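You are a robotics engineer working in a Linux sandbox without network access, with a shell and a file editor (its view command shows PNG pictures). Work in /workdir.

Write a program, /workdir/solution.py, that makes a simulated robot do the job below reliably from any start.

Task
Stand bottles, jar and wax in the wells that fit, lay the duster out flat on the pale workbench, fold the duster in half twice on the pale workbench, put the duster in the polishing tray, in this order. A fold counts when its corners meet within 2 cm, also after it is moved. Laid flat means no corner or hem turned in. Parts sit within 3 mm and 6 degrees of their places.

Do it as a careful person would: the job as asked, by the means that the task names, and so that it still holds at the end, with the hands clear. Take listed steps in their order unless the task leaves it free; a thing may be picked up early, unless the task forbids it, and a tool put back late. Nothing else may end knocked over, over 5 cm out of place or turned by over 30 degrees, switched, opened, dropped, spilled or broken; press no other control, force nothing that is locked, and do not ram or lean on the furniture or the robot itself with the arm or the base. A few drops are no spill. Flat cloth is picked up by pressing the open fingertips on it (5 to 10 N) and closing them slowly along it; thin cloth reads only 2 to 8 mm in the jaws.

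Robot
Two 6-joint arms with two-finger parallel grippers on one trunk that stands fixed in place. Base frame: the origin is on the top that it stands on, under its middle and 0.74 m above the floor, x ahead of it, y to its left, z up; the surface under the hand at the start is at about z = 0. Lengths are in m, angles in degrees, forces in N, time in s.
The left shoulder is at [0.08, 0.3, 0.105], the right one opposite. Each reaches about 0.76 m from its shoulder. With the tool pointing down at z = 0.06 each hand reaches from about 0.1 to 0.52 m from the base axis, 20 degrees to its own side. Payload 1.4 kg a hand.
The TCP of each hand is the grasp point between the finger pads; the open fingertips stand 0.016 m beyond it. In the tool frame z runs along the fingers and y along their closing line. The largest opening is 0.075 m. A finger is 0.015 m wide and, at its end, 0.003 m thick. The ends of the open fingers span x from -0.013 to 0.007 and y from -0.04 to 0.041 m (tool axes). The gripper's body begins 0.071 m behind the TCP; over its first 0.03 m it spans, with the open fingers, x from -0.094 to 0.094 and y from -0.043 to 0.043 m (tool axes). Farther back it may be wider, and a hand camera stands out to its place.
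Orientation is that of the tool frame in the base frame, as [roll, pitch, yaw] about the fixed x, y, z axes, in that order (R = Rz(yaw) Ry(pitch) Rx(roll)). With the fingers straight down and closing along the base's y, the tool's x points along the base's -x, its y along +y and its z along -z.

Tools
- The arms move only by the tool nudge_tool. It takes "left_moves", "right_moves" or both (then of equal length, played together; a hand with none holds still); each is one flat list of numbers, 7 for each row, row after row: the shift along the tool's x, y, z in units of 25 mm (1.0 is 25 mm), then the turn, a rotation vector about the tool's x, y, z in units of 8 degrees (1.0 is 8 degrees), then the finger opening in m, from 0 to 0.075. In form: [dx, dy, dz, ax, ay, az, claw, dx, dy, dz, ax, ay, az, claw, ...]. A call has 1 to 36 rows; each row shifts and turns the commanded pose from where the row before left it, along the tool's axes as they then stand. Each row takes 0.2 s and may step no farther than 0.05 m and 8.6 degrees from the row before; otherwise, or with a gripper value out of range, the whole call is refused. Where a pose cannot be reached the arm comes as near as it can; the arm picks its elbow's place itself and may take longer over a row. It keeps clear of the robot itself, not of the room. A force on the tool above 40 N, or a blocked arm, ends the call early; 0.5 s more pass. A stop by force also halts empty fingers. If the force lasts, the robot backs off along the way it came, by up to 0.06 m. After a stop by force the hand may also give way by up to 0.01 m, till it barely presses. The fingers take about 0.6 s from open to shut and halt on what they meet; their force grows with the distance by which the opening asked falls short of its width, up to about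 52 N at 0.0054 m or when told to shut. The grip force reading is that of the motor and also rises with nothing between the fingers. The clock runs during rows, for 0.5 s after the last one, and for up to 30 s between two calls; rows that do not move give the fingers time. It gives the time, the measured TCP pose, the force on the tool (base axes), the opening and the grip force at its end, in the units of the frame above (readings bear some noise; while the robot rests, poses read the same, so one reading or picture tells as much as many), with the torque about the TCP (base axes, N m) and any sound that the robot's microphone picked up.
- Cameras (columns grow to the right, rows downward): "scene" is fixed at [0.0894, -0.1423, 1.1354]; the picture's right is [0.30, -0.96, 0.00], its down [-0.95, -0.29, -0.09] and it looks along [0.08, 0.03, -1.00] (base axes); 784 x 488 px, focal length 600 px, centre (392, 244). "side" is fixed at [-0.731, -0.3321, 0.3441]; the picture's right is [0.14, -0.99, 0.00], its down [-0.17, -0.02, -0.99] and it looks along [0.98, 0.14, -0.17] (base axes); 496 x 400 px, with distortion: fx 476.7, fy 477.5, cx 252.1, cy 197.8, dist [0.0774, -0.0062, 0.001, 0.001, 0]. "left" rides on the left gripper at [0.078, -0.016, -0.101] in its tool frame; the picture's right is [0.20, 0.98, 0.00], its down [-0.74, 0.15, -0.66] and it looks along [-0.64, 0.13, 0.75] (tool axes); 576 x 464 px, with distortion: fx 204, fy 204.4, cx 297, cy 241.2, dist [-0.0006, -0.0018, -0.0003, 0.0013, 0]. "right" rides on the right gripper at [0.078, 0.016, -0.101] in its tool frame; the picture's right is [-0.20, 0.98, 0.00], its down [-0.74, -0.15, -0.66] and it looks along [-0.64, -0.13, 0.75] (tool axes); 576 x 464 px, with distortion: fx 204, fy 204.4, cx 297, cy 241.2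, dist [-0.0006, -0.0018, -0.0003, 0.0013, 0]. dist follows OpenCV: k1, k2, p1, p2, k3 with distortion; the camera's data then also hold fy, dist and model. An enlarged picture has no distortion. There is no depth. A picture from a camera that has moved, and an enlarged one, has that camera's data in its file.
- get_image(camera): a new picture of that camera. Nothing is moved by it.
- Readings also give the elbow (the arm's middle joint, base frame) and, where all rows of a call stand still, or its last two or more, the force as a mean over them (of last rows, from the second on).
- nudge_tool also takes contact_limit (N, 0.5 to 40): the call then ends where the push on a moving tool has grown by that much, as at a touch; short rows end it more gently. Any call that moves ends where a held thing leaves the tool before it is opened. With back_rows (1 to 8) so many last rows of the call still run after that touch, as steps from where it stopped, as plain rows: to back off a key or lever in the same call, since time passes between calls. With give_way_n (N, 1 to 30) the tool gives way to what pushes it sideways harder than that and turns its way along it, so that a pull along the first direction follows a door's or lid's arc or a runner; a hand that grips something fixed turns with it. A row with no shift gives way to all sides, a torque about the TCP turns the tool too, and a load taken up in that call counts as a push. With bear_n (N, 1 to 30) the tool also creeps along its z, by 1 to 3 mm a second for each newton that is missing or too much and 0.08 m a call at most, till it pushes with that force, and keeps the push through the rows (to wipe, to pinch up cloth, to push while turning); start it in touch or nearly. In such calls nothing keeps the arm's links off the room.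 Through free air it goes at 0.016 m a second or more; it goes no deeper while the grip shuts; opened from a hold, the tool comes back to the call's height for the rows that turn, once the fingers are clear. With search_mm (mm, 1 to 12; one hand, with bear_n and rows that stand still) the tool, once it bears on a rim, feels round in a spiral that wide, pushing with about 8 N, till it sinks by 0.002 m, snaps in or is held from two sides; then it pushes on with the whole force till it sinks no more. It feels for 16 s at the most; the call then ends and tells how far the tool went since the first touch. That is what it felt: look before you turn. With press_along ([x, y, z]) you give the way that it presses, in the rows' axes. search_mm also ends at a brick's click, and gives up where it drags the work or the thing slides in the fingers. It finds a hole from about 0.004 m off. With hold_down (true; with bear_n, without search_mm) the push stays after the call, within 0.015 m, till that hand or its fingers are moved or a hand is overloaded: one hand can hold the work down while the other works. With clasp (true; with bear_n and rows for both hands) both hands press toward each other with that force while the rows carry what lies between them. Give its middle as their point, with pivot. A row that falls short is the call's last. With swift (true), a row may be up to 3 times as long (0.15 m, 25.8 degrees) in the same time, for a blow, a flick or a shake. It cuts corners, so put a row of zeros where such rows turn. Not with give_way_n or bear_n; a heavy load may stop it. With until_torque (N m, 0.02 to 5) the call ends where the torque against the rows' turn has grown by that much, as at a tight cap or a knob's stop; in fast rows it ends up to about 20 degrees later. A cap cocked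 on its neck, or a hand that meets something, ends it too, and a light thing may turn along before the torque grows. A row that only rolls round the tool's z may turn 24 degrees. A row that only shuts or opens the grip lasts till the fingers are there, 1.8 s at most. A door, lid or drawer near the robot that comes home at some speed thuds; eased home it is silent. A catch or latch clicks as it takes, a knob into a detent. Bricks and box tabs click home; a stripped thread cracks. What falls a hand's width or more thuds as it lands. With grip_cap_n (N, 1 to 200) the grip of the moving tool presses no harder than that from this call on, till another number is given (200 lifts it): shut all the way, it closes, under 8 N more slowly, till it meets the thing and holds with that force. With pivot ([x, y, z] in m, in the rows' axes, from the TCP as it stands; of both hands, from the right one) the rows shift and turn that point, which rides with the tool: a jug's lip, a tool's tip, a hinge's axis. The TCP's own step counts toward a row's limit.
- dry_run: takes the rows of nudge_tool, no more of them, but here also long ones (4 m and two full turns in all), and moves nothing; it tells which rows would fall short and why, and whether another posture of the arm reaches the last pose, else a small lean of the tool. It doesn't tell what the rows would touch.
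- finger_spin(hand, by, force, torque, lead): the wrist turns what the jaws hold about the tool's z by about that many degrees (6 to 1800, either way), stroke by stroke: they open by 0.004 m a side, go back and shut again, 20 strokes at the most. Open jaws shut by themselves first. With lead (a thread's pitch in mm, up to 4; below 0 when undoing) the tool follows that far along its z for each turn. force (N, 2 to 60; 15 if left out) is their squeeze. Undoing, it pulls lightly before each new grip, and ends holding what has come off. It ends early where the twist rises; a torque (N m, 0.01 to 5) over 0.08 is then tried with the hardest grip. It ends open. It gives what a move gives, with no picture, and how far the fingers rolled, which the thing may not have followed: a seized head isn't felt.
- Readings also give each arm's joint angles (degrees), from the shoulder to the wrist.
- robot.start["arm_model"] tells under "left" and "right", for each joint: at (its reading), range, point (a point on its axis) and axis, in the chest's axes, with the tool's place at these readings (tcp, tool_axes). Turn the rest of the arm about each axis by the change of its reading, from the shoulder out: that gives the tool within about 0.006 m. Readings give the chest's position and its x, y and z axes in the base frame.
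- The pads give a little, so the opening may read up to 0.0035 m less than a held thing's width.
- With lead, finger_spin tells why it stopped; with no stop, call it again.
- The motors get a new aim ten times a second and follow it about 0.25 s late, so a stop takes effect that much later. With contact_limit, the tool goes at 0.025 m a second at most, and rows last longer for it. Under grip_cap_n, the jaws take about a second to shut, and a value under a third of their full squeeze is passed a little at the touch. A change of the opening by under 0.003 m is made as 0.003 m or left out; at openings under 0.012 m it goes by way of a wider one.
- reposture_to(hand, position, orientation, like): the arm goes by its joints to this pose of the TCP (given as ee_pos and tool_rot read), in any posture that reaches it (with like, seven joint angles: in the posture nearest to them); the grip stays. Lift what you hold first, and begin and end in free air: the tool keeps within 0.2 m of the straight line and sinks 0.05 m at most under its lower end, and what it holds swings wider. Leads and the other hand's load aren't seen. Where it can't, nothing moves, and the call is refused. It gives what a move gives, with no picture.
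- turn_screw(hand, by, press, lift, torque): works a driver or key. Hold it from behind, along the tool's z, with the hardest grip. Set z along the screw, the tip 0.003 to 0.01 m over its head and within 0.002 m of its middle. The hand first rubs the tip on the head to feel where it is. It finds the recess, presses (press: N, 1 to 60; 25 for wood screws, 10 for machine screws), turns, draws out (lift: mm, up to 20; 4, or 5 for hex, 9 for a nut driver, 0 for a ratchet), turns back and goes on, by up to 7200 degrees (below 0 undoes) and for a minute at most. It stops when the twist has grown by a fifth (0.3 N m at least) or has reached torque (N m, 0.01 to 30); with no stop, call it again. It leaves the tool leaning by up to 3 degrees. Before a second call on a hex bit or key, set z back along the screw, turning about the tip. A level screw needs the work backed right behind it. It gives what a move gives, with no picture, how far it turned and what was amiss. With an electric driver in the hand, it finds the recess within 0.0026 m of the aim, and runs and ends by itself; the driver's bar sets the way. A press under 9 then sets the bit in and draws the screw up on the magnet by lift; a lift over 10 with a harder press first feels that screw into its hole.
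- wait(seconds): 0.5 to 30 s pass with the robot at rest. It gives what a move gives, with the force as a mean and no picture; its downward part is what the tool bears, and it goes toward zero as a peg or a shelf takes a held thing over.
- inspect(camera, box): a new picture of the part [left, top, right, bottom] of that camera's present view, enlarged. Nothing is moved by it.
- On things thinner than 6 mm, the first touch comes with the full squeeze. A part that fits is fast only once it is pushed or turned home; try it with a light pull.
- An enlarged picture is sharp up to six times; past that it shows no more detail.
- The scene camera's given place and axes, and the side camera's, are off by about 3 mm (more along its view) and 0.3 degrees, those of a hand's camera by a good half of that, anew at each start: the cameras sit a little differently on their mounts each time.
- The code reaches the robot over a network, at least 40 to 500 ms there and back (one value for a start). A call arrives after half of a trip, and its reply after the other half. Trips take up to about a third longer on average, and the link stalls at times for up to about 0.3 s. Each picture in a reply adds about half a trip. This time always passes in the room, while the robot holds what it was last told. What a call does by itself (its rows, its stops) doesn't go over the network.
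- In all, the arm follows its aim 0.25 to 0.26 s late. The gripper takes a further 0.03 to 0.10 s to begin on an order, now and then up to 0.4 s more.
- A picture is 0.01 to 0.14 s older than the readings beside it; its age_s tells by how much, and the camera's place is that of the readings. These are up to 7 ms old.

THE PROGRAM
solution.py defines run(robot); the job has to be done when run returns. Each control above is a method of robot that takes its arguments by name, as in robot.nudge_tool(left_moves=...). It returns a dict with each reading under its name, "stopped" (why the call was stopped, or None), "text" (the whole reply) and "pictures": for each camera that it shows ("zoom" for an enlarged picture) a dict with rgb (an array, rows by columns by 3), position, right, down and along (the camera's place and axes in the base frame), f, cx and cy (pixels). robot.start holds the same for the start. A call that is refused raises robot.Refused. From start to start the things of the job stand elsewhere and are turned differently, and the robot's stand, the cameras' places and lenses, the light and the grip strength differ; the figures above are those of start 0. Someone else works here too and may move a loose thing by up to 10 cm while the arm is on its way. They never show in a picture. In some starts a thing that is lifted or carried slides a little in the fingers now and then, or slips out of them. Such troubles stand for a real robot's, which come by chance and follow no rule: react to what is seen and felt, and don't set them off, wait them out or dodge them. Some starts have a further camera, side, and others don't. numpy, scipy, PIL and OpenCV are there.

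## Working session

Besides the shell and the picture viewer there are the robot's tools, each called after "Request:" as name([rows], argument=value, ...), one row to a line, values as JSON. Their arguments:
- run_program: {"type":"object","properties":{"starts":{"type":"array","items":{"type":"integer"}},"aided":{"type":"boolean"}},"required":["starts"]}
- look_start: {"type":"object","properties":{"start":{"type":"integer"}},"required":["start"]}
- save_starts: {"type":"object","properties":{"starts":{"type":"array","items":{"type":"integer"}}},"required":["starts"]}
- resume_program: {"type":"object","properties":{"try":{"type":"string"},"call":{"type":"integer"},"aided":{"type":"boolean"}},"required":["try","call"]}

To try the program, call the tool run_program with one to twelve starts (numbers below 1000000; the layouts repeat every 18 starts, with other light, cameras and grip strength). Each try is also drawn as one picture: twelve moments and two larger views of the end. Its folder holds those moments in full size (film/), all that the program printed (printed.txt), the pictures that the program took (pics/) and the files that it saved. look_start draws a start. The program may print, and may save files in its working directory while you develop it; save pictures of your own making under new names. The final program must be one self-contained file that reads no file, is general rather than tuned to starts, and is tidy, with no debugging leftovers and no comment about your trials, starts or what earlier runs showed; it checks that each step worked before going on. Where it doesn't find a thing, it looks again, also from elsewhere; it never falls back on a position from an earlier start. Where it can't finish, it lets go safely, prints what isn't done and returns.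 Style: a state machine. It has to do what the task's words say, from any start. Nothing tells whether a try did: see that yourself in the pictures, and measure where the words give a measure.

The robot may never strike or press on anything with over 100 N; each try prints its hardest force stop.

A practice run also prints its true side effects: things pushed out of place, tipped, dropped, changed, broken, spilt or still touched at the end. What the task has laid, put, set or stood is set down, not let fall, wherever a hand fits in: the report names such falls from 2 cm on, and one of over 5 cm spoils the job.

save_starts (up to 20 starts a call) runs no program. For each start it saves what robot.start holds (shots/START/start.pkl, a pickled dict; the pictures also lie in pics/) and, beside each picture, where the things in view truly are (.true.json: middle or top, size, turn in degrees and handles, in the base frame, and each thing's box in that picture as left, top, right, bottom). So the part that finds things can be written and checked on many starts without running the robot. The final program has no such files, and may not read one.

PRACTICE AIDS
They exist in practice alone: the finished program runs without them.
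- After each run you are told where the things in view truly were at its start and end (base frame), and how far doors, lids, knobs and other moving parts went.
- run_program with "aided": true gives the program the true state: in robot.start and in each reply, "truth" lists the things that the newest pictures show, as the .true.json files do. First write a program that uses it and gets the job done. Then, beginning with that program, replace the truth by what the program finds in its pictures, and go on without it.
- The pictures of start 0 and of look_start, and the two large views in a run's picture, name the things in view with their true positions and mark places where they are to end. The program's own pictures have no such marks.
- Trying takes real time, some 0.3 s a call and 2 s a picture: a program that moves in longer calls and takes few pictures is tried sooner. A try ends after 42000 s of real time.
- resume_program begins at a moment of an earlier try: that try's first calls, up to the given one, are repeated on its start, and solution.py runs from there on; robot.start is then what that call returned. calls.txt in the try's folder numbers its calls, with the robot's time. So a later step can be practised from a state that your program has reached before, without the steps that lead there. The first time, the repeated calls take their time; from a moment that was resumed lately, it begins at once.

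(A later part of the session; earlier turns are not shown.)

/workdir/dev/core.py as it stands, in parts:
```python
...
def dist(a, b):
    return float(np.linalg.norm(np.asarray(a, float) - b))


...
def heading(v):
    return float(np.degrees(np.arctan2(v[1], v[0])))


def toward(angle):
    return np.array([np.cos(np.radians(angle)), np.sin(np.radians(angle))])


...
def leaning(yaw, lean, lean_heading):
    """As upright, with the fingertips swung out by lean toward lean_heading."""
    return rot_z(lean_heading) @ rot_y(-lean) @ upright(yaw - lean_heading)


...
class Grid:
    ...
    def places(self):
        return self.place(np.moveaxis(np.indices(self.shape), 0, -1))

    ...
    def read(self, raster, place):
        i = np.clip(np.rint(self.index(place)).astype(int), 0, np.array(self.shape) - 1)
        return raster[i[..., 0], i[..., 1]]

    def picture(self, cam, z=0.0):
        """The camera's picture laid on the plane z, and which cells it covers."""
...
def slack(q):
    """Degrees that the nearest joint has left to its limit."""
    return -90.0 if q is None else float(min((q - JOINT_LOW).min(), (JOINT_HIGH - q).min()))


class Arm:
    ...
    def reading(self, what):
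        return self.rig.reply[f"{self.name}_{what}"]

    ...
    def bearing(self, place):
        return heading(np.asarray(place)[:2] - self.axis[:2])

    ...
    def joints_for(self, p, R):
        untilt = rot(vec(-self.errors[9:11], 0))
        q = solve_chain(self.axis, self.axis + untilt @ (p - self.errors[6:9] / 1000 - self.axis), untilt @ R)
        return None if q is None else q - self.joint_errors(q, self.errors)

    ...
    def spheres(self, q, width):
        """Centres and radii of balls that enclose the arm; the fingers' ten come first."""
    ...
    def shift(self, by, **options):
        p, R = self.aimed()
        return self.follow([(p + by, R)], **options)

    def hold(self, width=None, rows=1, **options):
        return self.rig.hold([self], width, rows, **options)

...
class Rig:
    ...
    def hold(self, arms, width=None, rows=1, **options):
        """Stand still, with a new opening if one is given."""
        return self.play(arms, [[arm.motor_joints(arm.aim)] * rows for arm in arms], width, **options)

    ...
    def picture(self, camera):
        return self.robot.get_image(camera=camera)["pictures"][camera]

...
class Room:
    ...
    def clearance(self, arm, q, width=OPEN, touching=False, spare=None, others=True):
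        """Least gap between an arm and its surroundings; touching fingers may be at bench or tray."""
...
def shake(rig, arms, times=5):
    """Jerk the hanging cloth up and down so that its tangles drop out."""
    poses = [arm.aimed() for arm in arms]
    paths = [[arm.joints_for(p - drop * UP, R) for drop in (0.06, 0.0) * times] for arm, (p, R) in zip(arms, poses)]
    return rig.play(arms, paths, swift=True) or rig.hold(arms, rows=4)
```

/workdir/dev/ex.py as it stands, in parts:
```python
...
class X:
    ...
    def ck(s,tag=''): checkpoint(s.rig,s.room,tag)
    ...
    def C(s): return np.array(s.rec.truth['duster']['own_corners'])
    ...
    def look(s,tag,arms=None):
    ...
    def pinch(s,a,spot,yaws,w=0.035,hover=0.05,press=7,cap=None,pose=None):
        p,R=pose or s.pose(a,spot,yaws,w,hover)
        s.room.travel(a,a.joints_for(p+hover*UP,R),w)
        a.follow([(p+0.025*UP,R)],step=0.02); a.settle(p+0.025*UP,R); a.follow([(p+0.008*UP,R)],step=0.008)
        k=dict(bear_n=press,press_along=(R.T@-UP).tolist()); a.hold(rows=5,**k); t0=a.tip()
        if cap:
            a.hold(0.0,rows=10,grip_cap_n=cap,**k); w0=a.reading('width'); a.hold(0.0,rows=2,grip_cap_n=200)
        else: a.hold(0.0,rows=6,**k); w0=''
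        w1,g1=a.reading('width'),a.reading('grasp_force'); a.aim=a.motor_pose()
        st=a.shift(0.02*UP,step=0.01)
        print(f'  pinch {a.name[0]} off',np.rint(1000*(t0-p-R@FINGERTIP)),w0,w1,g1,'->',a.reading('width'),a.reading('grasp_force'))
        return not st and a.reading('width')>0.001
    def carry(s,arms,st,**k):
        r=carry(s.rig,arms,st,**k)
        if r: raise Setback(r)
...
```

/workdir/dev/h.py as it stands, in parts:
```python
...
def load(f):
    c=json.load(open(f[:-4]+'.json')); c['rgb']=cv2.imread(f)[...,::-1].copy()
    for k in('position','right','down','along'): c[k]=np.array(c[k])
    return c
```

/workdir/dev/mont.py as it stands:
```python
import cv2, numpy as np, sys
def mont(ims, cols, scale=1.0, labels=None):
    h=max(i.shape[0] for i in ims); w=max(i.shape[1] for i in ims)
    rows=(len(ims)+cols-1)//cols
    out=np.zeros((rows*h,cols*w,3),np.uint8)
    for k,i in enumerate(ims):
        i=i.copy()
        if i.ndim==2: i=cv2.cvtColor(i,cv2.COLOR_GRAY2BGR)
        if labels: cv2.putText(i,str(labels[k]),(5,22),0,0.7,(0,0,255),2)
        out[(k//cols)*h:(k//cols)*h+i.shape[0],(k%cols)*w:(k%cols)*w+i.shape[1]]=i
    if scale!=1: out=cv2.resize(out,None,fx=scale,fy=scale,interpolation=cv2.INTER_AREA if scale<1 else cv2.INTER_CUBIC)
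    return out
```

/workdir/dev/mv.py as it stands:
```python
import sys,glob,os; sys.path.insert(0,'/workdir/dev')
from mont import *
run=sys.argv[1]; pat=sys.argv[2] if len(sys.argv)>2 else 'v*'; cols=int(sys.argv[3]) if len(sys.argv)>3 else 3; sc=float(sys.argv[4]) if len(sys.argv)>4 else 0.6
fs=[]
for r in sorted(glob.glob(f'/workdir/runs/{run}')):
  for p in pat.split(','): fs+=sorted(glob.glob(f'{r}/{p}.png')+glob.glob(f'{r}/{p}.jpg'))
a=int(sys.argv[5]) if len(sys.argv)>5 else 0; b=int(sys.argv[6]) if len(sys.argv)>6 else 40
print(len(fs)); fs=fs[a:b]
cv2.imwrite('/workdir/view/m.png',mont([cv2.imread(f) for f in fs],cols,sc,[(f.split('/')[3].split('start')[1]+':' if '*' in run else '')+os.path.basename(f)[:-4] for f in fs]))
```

View /workdir/view/m.png

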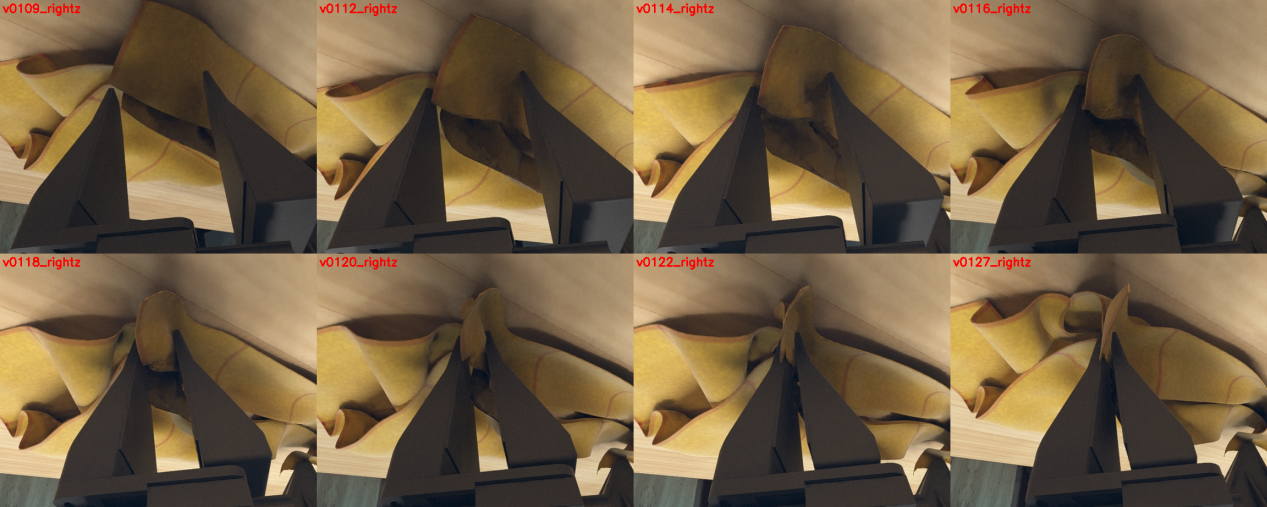

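```bash
cd /workdir; python3 - <<'E'
import re
s=open('dev/ex.py').read()
s=s.replace("""        else: a.hold(0.0,rows=6,**k); w0=''""","""        else:
            for ww in np.arange(w-0.01,0.0125,-0.009): a.hold(float(ww),rows=1,**k)
            a.hold(0.0,rows=3,**k); w0=''""")
s+='''    def st(s,xx,z,D=0.24,yl=-45,yr=45,yc=0.03): return [vec(xx,yc*s.sg+D/2,z,yl),vec(xx,yc*s.sg-D/2,z,yr)]
    def grips(s): print('   grips',[(k.reading('width'),k.reading('grasp_force')) for k in s.rig.arms])
    def inward(s,tag,D=0.24,end=0.16):
        A=s.rig.arms; t=[a.tip() for a in A]; D0=min(D,dist(*t))
        s.carry(A,[[vec(p[:2],0.08,a.yaw) for p,a in zip(t,A)],s.st(0.35,0.25,D0),s.st(0.4,0.42,D)])
        shake(s.rig,A,3); s.grips(); s.rig.picture('side')
        s.carry(A,[s.st(0.46,0.33,D),s.st(0.44,0.28,D),s.st(end+0.05,0.06,D),s.st(end,0.015,D)])
        o=s.look(tag,[]); s.ck(); return o
    def corner(s,k,r=0.05):
        o=s.o; c=s.C[k][:2]; P=o.grid.places(); near=P[o.mask&(np.linalg.norm(P-c,axis=2)<r)]
        return c,heading(near.mean(0)-c)
'''
open('dev/ex.py','w').write(s)
E
cat > solution.py <<'E'
import sys; sys.path.insert(0,'/workdir/dev')
from ex import *
def run(robot):
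    x=X(robot,'027_start9',104); a=x.near; b=x.far; rig=x.rig; sg=x.sg
    x.look('a',[]); c,d=x.corner(0); print(c,d)
    if not x.pinch(b,c+0.035*toward(d),[d,d+180],0.035): return
    x.ck()
    x.inward('slack',0.26)
    x.inward('taut',0.36)
E
```

```text
(no output)
```

Request:
resume_program(try="027_start9", call=104, aided=true)

```text
start 9: the program crashed; ended at 231 s after 22 calls; force stops 0; side effects: pk cloth is still touched; picture: runs/033_start9/film.png
truly, at the start (base frame, m): polishing tray middle [0.243, -0.012, 0.014], turned 29.0 degrees; shellac bottle middle [0.284, 0.028, 0.054], turned 29.0 degrees; oil bottle middle [0.244, -0.119, 0.046], turned 29.0 degrees; pumice jar middle [0.323, -0.065, 0.034], turned 29.0 degrees; wax stick middle [0.201, -0.029, 0.044], turned 29.0 degrees; duster middle [0.294, 0.571, 0.017], its own corners [[0.241, 0.458, 0.001], [0.215, 0.587, 0.001], [0.411, 0.645, 0.001], [0.406, 0.59, 0.001]], 27% lying open; pale workbench top [0.16, 0.345, 0.0], turned -90.0 degrees; polishing tray top [0.26, -0.043, 0.006], turned 29.0 degrees
truly, at the end (base frame, m): polishing tray middle [0.274, -0.292, 0.014], turned 89.0 degrees; shellac bottle middle [0.259, -0.237, 0.054], turned 89.0 degrees; oil bottle middle [0.368, -0.343, 0.046], turned 89.0 degrees; pumice jar middle [0.359, -0.248, 0.034], turned 89.0 degrees; wax stick middle [0.268, -0.337, 0.044], turned 89.0 degrees; duster middle [0.219, 0.046, 0.012], its own corners [[0.16, -0.174, 0.048], [0.313, 0.03, 0.001], [0.209, 0.187, 0.052], [0.346, 0.042, 0.001]], 33% lying open; pale workbench top [0.16, 0.345, 0.0], turned -90.0 degrees; polishing tray top [0.31, -0.292, 0.006], turned 89.0 degrees
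a [[329,16,1],[258,122,36],[318,343,40],[214,110,4]] 0.38 0.047 
[0.329 0.016] 84.37587454358321
  pinch r off [ 0. -1. -2.]  0.0019 51.2 -> 0.0019 50.8
CK 115  t=201
   grips [(0.0019, 51.2), (0.0019, 51.0)]
slack [[135,-125,27],[311,-4,2],[181,137,25],[276,-5,1]] 0.27 0.058 
CK 121  t=216
   grips [(0.0019, 51.4), (0.0019, 51.1)]
   !126 left hand out of reach, approached as far as the arm can: row 25 (row 25: the arm would meet the robot's body; short by 0.006 m and 0.0 degrees)
Traceback (most recent call last):
  File "solution.py", line 9, in run
    x.inward('taut',0.36)
    ~~~~~~~~^^^^^^^^^^^^^
  File "/workdir/dev/ex.py", line 52, in inward
    s.carry(A,[s.st(0.46,0.33,D),s.st(0.44,0.28,D),s.st(end+0.05,0.06,D),s.st(end,0.015,D)])
    ~~~~~~~^^^^^^^^^^^^^^^^^^^^^^^^^^^^^^^^^^^^^^^^^^^^^^^^^^^^^^^^^^^^^^^^^^^^^^^^^^^^^^^^^
  File "/workdir/dev/ex.py", line 43, in carry
    if r: raise Setback(r)
          ^^^^^^^^^^^^^^^^
core.Setback: out of reach
```

```bash
cd /workdir; python3 dev/mv.py 033_start9 'v*side,o*' 4 0.85
```

```text
4
```

View /workdir/view/m.png

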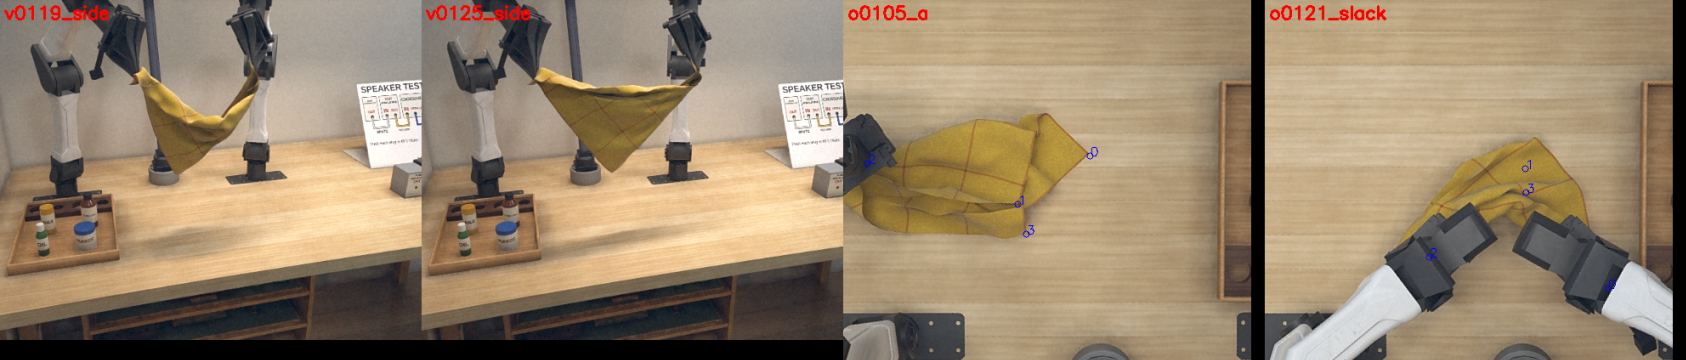

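```bash
cd /workdir; cat > dev/t7.py <<'E'
from h import *; from core import *
rig,room,n,tr=pickle.load(open('/workdir/runs/033_start9/ck0121.pkl','rb'))
a=rig.arms[0]; print(a.errors)
for tip in ([0.2,0.21,0.05],[0.18,0.21,0.035],[0.17,0.21,0.025],[0.16,0.21,0.015],[0.16,0.15,0.015],[0.125,0.18,0.0]):
  for yaw in (-45,0,-90,45,-135):
    out=[]
    for lean in (0,-10,-20,-30):
        R=leaning(yaw,lean,a.bearing(tip)); q=a.joints_for(np.array(tip)-R@FINGERTIP,R)
        c,r=a.spheres(q,0.0); up=np.linalg.norm(c[:19,None]-c[[19,21,22,23]],axis=2)-r[:19,None]-r[[19,21,22,23]]
        out.append('%4.0f/%4.0f/%3.0f'%(1000*room.clearance(a,q,0.0,touching=True,others=False),1000*up.min(),slack(q)))
    print(tip,yaw,*out)
E
cd dev; python3 t7.py
```

```text
[ 0.387  0.402  0.606  0.56   0.55  -1.75   6.666  2.665 -1.391  0.212 -0.954  0.928  0.889 -0.137 -1.559 -0.209  0.058 -0.007]
[0.2, 0.21, 0.05] -45   21/  13/ 20   47/  24/ 14   69/  37/  8   53/  37/  2
[0.2, 0.21, 0.05] 0   55/  56/ 19   76/  65/ 14   69/  76/  8   57/  78/  2
[0.2, 0.21, 0.05] -90   60/  64/ 19   79/  74/ 13   72/  85/  7   64/  92/  1
[0.2, 0.21, 0.05] 45   76/  90/ 17   81/  95/ 12   76/ 101/  6   69/ 106/ -0
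[0.2, 0.21, 0.05] -135   68/  86/ 16   84/  92/ 10   81/  97/  5   76/ 103/ -2
[0.18, 0.21, 0.035] -45   -1/   1/ 22   24/   9/ 17   50/  22/ 12   38/  32/  6
[0.18, 0.21, 0.035] 0   43/  52/ 22   63/  60/ 17   55/  69/ 11   43/  80/  6
[0.18, 0.21, 0.035] -90   36/  46/ 21   57/  55/ 16   57/  66/ 11   48/  77/  5
[0.18, 0.21, 0.035] 45   58/  79/ 19   67/  84/ 15   62/  90/  9   56/  95/  4
[0.18, 0.21, 0.035] -135   53/  76/ 18   68/  82/ 14   65/  87/  8   60/  93/  3
[0.17, 0.21, 0.025] -45  -13/  -2/ 24   12/   4/ 20   38/  15/ 14   28/  29/  9
[0.17, 0.21, 0.025] 0   39/  52/ 23   53/  59/ 19   45/  68/ 14   34/  78/  8
[0.17, 0.21, 0.025] -90   24/  38/ 23   44/  46/ 19   46/  56/ 13   38/  67/  8
[0.17, 0.21, 0.025] 45   49/  75/ 21   57/  80/ 16   52/  85/ 12   46/  91/  6
[0.17, 0.21, 0.025] -135   45/  73/ 20   58/  78/ 16   55/  84/ 11   50/  89/  5
[0.16, 0.21, 0.015] -45  -20/  -2/ 26    1/   1/ 22   27/  10/ 17   18/  22/ 12
[0.16, 0.21, 0.015] 0   37/  53/ 25   43/  60/ 21   35/  68/ 16   25/  77/ 11
[0.16, 0.21, 0.015] -90   14/  32/ 25   32/  38/ 21   36/  47/ 16   27/  58/ 11
[0.16, 0.21, 0.015] 45   41/  71/ 22   47/  77/ 18   43/  82/ 14   37/  87/  9
[0.16, 0.21, 0.015] -135   38/  71/ 22   44/  76/ 18   44/  81/ 14   39/  86/  8
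[0.16, 0.15, 0.015] -45   33/  38/ 29   43/  44/ 22   34/  54/ 15   18/  61/  8
[0.16, 0.15, 0.015] 0   50/ 102/ 28   44/ 112/ 22   37/ 121/ 15   29/ 126/  7
[0.16, 0.15, 0.015] -90   34/  42/ 29   43/  48/ 22   34/  58/ 15   22/  67/  8
[0.16, 0.15, 0.015] 45   50/  96/ 25   49/ 107/ 20   46/ 112/ 13   41/ 117/  6
[0.16, 0.15, 0.015] -135   50/ 106/ 28   46/ 110/ 21   41/ 115/ 14   35/ 121/  7
[0.125, 0.18, 0.0] -45   -0/  24/ 25   19/  25/ 26   19/  31/ 21    4/  40/ 15
[0.125, 0.18, 0.0] 0   23/  77/ 22   24/  87/ 25   23/  94/ 19   15/  99/ 14
[0.125, 0.18, 0.0] -90  -11/  15/ 24    9/  17/ 26   19/  23/ 20    6/  33/ 15
[0.125, 0.18, 0.0] 45   17/  61/ 17   21/  77/ 20   25/  83/ 16   26/  87/ 11
[0.125, 0.18, 0.0] -135   14/  76/ 21   19/  84/ 24   24/  91/ 19   18/  96/ 13
```

```bash
cd /workdir; python3 - <<'E'
s=open('dev/ex.py').read()
s=s.replace("def st(s,xx,z,D=0.24,yl=-45,yr=45,yc=0.03)","def st(s,xx,z,D=0.24,yl=0,yr=0,yc=0.03)")
s=s.replace("def inward(s,tag,D=0.24,end=0.16):","def inward(s,tag,D=0.24,end=0.16,drop=0.33):")
s=s.replace("s.st(0.35,0.25,D0),s.st(0.4,0.42,D)])","s.st(0.36,0.25,D0),s.st(0.45,0.44,D)])")
s=s.replace("[s.st(0.46,0.33,D),s.st(0.44,0.28,D),s.st(end+0.05,0.06,D),s.st(end,0.015,D)]","[s.st(0.58,drop+0.02,D),s.st(0.48,drop-0.05,D),s.st(end+0.05,0.05,D),s.st(end,0.015,D)]")
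open('dev/ex.py','w').write(s)
E
cat > solution.py <<'E'
import sys; sys.path.insert(0,'/workdir/dev')
from ex import *
def run(robot):
    x=X(robot,'033_start9',115); a=x.near; b=x.far; rig=x.rig; sg=x.sg
    x.inward('taut40',0.40,0.2,0.25)
    x.inward('taut42',0.42,0.2,0.25)
    x.inward('slack26',0.26,0.16,0.30)
    x.inward('slack26',0.26,0.16,0.30)
E
```

```text
(no output)
```

Request:
resume_program(try="033_start9", call=115, aided=true)

```text
start 9: the program crashed; ended at 219 s after 5 calls; force stops 1, the hardest at 48 N; side effects: pk tray is still touched; pk cloth is still touched; picture: runs/034_start9/film.png
truly, at the start (base frame, m): polishing tray middle [0.243, -0.012, 0.014], turned 29.0 degrees; shellac bottle middle [0.284, 0.028, 0.054], turned 29.0 degrees; oil bottle middle [0.244, -0.119, 0.046], turned 29.0 degrees; pumice jar middle [0.323, -0.065, 0.034], turned 29.0 degrees; wax stick middle [0.201, -0.029, 0.044], turned 29.0 degrees; duster middle [0.294, 0.571, 0.017], its own corners [[0.241, 0.458, 0.001], [0.215, 0.587, 0.001], [0.411, 0.645, 0.001], [0.406, 0.59, 0.001]], 27% lying open; pale workbench top [0.16, 0.345, 0.0], turned -90.0 degrees; polishing tray top [0.26, -0.043, 0.006], turned 29.0 degrees
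truly, at the end (base frame, m): polishing tray middle [0.274, -0.292, 0.014], turned 89.0 degrees; shellac bottle middle [0.259, -0.237, 0.054], turned 89.0 degrees; oil bottle middle [0.368, -0.343, 0.046], turned 89.0 degrees; pumice jar middle [0.359, -0.248, 0.034], turned 89.0 degrees; wax stick middle [0.268, -0.337, 0.044], turned 89.0 degrees; duster middle [0.239, 0.032, 0.011], its own corners [[0.184, -0.169, 0.039], [0.284, -0.029, 0.001], [0.236, 0.224, 0.028], [0.359, 0.018, 0.001]], 30% lying open; pale workbench top [0.16, 0.345, 0.0], turned -90.0 degrees; polishing tray top [0.31, -0.292, 0.006], turned 89.0 degrees
   grips [(0.0019, 51.2), (0.0019, 51.0)]
   !120 stopped in row 32 (right hand): the force on the tool passed its limit at 48 N (the readings are from after the stop); the commanded pose is now the measured one
Traceback (most recent call last):
  File "solution.py", line 5, in run
    x.inward('taut40',0.40,0.2,0.25)
    ~~~~~~~~^^^^^^^^^^^^^^^^^^^^^^^^
  File "/workdir/dev/ex.py", line 52, in inward
    s.carry(A,[s.st(0.58,drop+0.02,D),s.st(0.48,drop-0.05,D),s.st(end+0.05,0.05,D),s.st(end,0.015,D)])
    ~~~~~~~^^^^^^^^^^^^^^^^^^^^^^^^^^^^^^^^^^^^^^^^^^^^^^^^^^^^^^^^^^^^^^^^^^^^^^^^^^^^^^^^^^^^^^^^^^^
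  File "/workdir/dev/ex.py", line 43, in carry
    if r: raise Setback(r)
          ^^^^^^^^^^^^^^^^
core.Setback: stopped in row 32 (right hand): the force on the tool passed its limit at 48 N (the readings are from after the stop); the commanded pose is now the measured one
```

```bash
cd /workdir; ls runs/034_start9/film; python3 - <<'E'
import cv2,glob
fs=sorted(glob.glob('/workdir/runs/034_start9/film/*'))
im=cv2.imread('/workdir/runs/034_start9/film.png'); print(im.shape)
cv2.imwrite('/workdir/view/m.png',im)
E
```

```text
00_186s.png
01_186s.png
02_196s.png
03_196s.png
04_196s.png
05_208s.png
06_208s.png
07_219s.png
08_219s.png
09_219s.png
10_219s.png
11_219s.png
(1000, 1280, 3)
```

View /workdir/view/m.png

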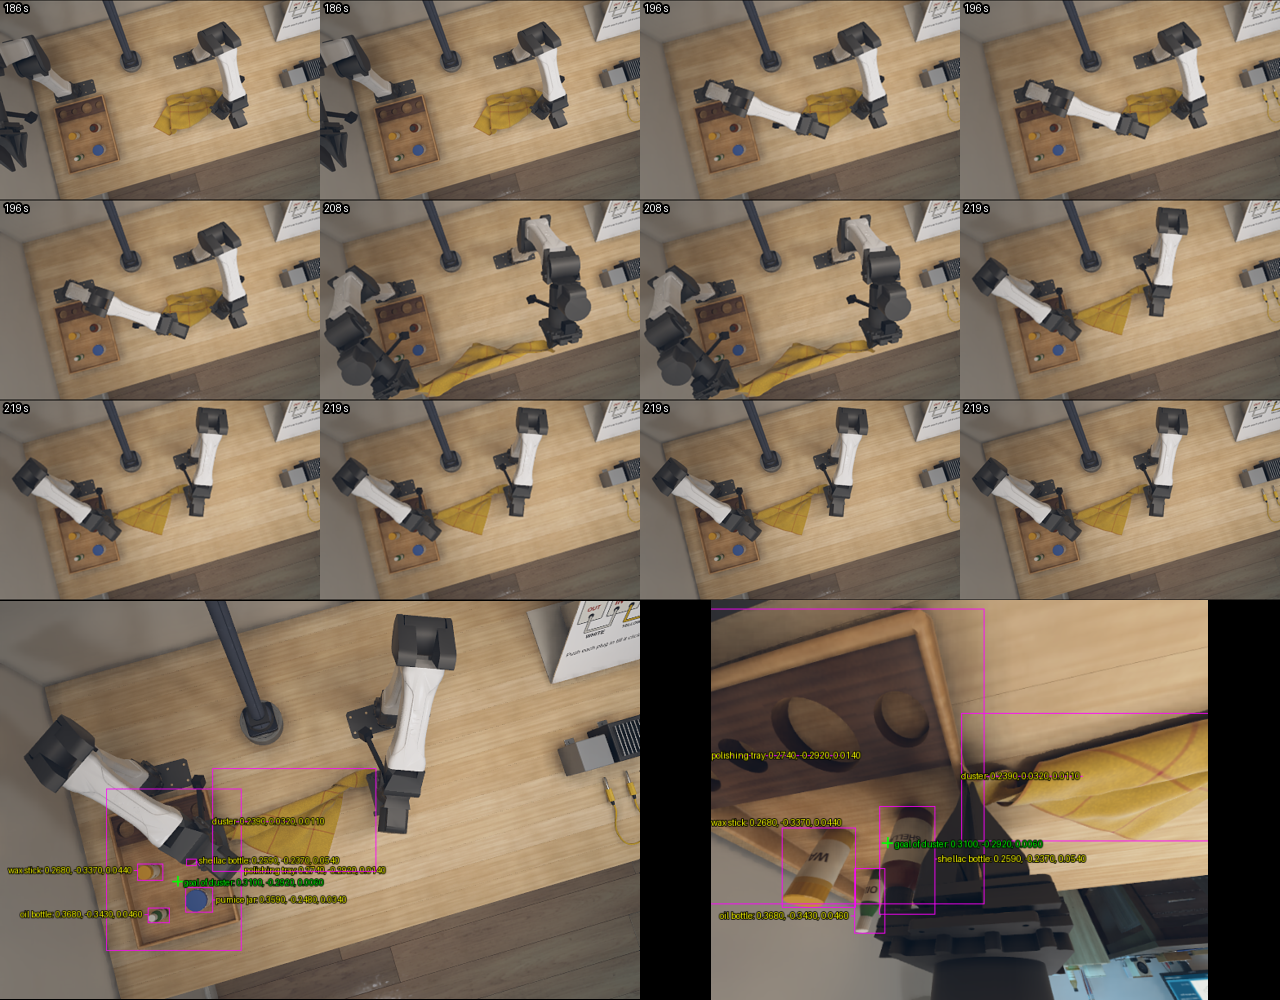

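```bash
cd /workdir; cat > solution.py <<'E'
import sys; sys.path.insert(0,'/workdir/dev')
from ex import *
def run(robot):
    x=X(robot,'032_start9',127); a=x.near; b=x.far; rig=x.rig; sg=x.sg
    def say(t): print(t,b.reading('width'),b.reading('grasp_force'))
    b.hold(0.0,rows=1); say('again')
    b.hold(0.0,rows=5,grip_cap_n=40); say('cap40')
    b.hold(0.0,rows=5); say('..')
    b.hold(0.0,rows=5,grip_cap_n=20); say('cap20')
    b.hold(0.0,rows=5,grip_cap_n=200); say('cap200')
    b.shift(0.03*UP); say('up')
    b.hold(0.001,rows=3); say('0.001')
    b.hold(0.0,rows=3); say('0')
    print(x.rec.last['text'])
E
```

```text
(no output)
```

Request:
resume_program(try="032_start9", call=127, aided=true)

```text
start 9: the program ran to its end; ended at 230 s after 8 calls; force stops 0; side effects: pk cloth is still touched; picture: runs/035_start9/film.png
truly, at the start (base frame, m): polishing tray middle [0.243, -0.012, 0.014], turned 29.0 degrees; shellac bottle middle [0.284, 0.028, 0.054], turned 29.0 degrees; oil bottle middle [0.244, -0.119, 0.046], turned 29.0 degrees; pumice jar middle [0.323, -0.065, 0.034], turned 29.0 degrees; wax stick middle [0.201, -0.029, 0.044], turned 29.0 degrees; duster middle [0.294, 0.571, 0.017], its own corners [[0.241, 0.458, 0.001], [0.215, 0.587, 0.001], [0.411, 0.645, 0.001], [0.406, 0.59, 0.001]], 27% lying open; pale workbench top [0.16, 0.345, 0.0], turned -90.0 degrees; polishing tray top [0.26, -0.043, 0.006], turned 29.0 degrees
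truly, at the end (base frame, m): polishing tray middle [0.274, -0.292, 0.014], turned 89.0 degrees; shellac bottle middle [0.259, -0.237, 0.054], turned 89.0 degrees; oil bottle middle [0.368, -0.343, 0.046], turned 89.0 degrees; pumice jar middle [0.359, -0.248, 0.034], turned 89.0 degrees; wax stick middle [0.268, -0.337, 0.044], turned 89.0 degrees; duster middle [0.288, 0.2, 0.024], its own corners [[0.328, 0.014, 0.001], [0.249, 0.147, 0.074], [0.318, 0.342, 0.039], [0.201, 0.135, 0.068]], 32% lying open; pale workbench top [0.16, 0.345, 0.0], turned -90.0 degrees; polishing tray top [0.31, -0.292, 0.006], turned 89.0 degrees; yellow plug middle [0.385, 0.753, 0.007], turned 90.0 degrees; yellow plug middle [0.385, 0.807, 0.007], turned 90.0 degrees; yellow lead middle [0.476, 0.78, 0.003]
again 0.0038 10.8
cap40 0.0026 51.3
.. 0.0026 50.6
cap20 0.0032 23.0
cap200 0.0026 51.3
up 0.0026 50.9
0.001 0.0026 50.8
0 0.0026 51.1
clock: 229.5
left_ee_pos: [0.3022, 0.3694, 0.0413]
left_tool_rot: [179.0, 0.8, 122.8]
left_contact_force: [0.0, 0.1, 0.2]
left_mean force: [-0.4, 0.36, 0.02]
left_wrist_torque: [0.01, -0.03, 0.0]
left_width: 0.0019
left_grasp_force: 51.2
left_joint angles: [-7.1, 1.3, 0.0, 122.6, 54.9, 89.7, -64.3]
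left_elbow: [0.086, 0.3031, 0.369]
right_ee_pos: [0.241, 0.1372, 0.0738]
right_tool_rot: [-178.3, 12.2, -133.4]
right_contact_force: [-1.6, -4.9, -1.9]
right_mean force: [-1.86, -4.71, -1.52]
right_wrist_torque: [0.02, 0.0, -0.03]
right_width: 0.0026
right_grasp_force: 51.1
right_joint angles: [67.7, 49.1, 0.0, 45.3, 74.8, 96.0, 20.7]
right_elbow: [0.143, -0.0971, 0.278]
right joints allow a turn about the tool's z of: [100.0, -140.0]
chest position: [-0.0001, -0.0001, 0.105]
chest axes: [[1.0, 0.0, 0.0], [0.0, 1.0, 0.0], [0.0, 0.0, 1.0]]
```

```bash
cd /workdir; cat runs/026_start4/solution.py
```

```text
import sys; sys.path.insert(0,'/workdir/dev')
from h import *; from core import *
def run(robot):
    rec=Rec(robot); rig=Rig(rec); tray=Tray(make_containers()); room=Room(rig,tray)
    tray.find(rig.scene)
    tt=[t for t in robot.start['truth'] if t['name']=='polishing tray' and 'centre' in t][0]
    for th in tray.containers:
        th.foot=tray.to_base((np.array(rec.truth[th.name]['centre'])-tt['centre'])@rot_z(tt['yaw'])*[1,1,0]+[0,0,FLOOR])
    find_tray(room)
    room.open_side=1 if rec.truth['duster']['centre'][1]>0 else -1
    for a in rig.arms:
        calibrate(room,a); print(len(a.sightings),end=' '); room.stand_aside(a,lambda q:abs(q[0])/100)
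    checkpoint(rig,room,'calibrated')
    t=time.process_time()
    slide_tray(room,vec(0.28,-0.295*room.open_side,tray.yaw+wrap(90-tray.yaw,180))); print(tray.middle,tray.yaw,time.process_time()-t)
    checkpoint(rig,room,'parked')
```

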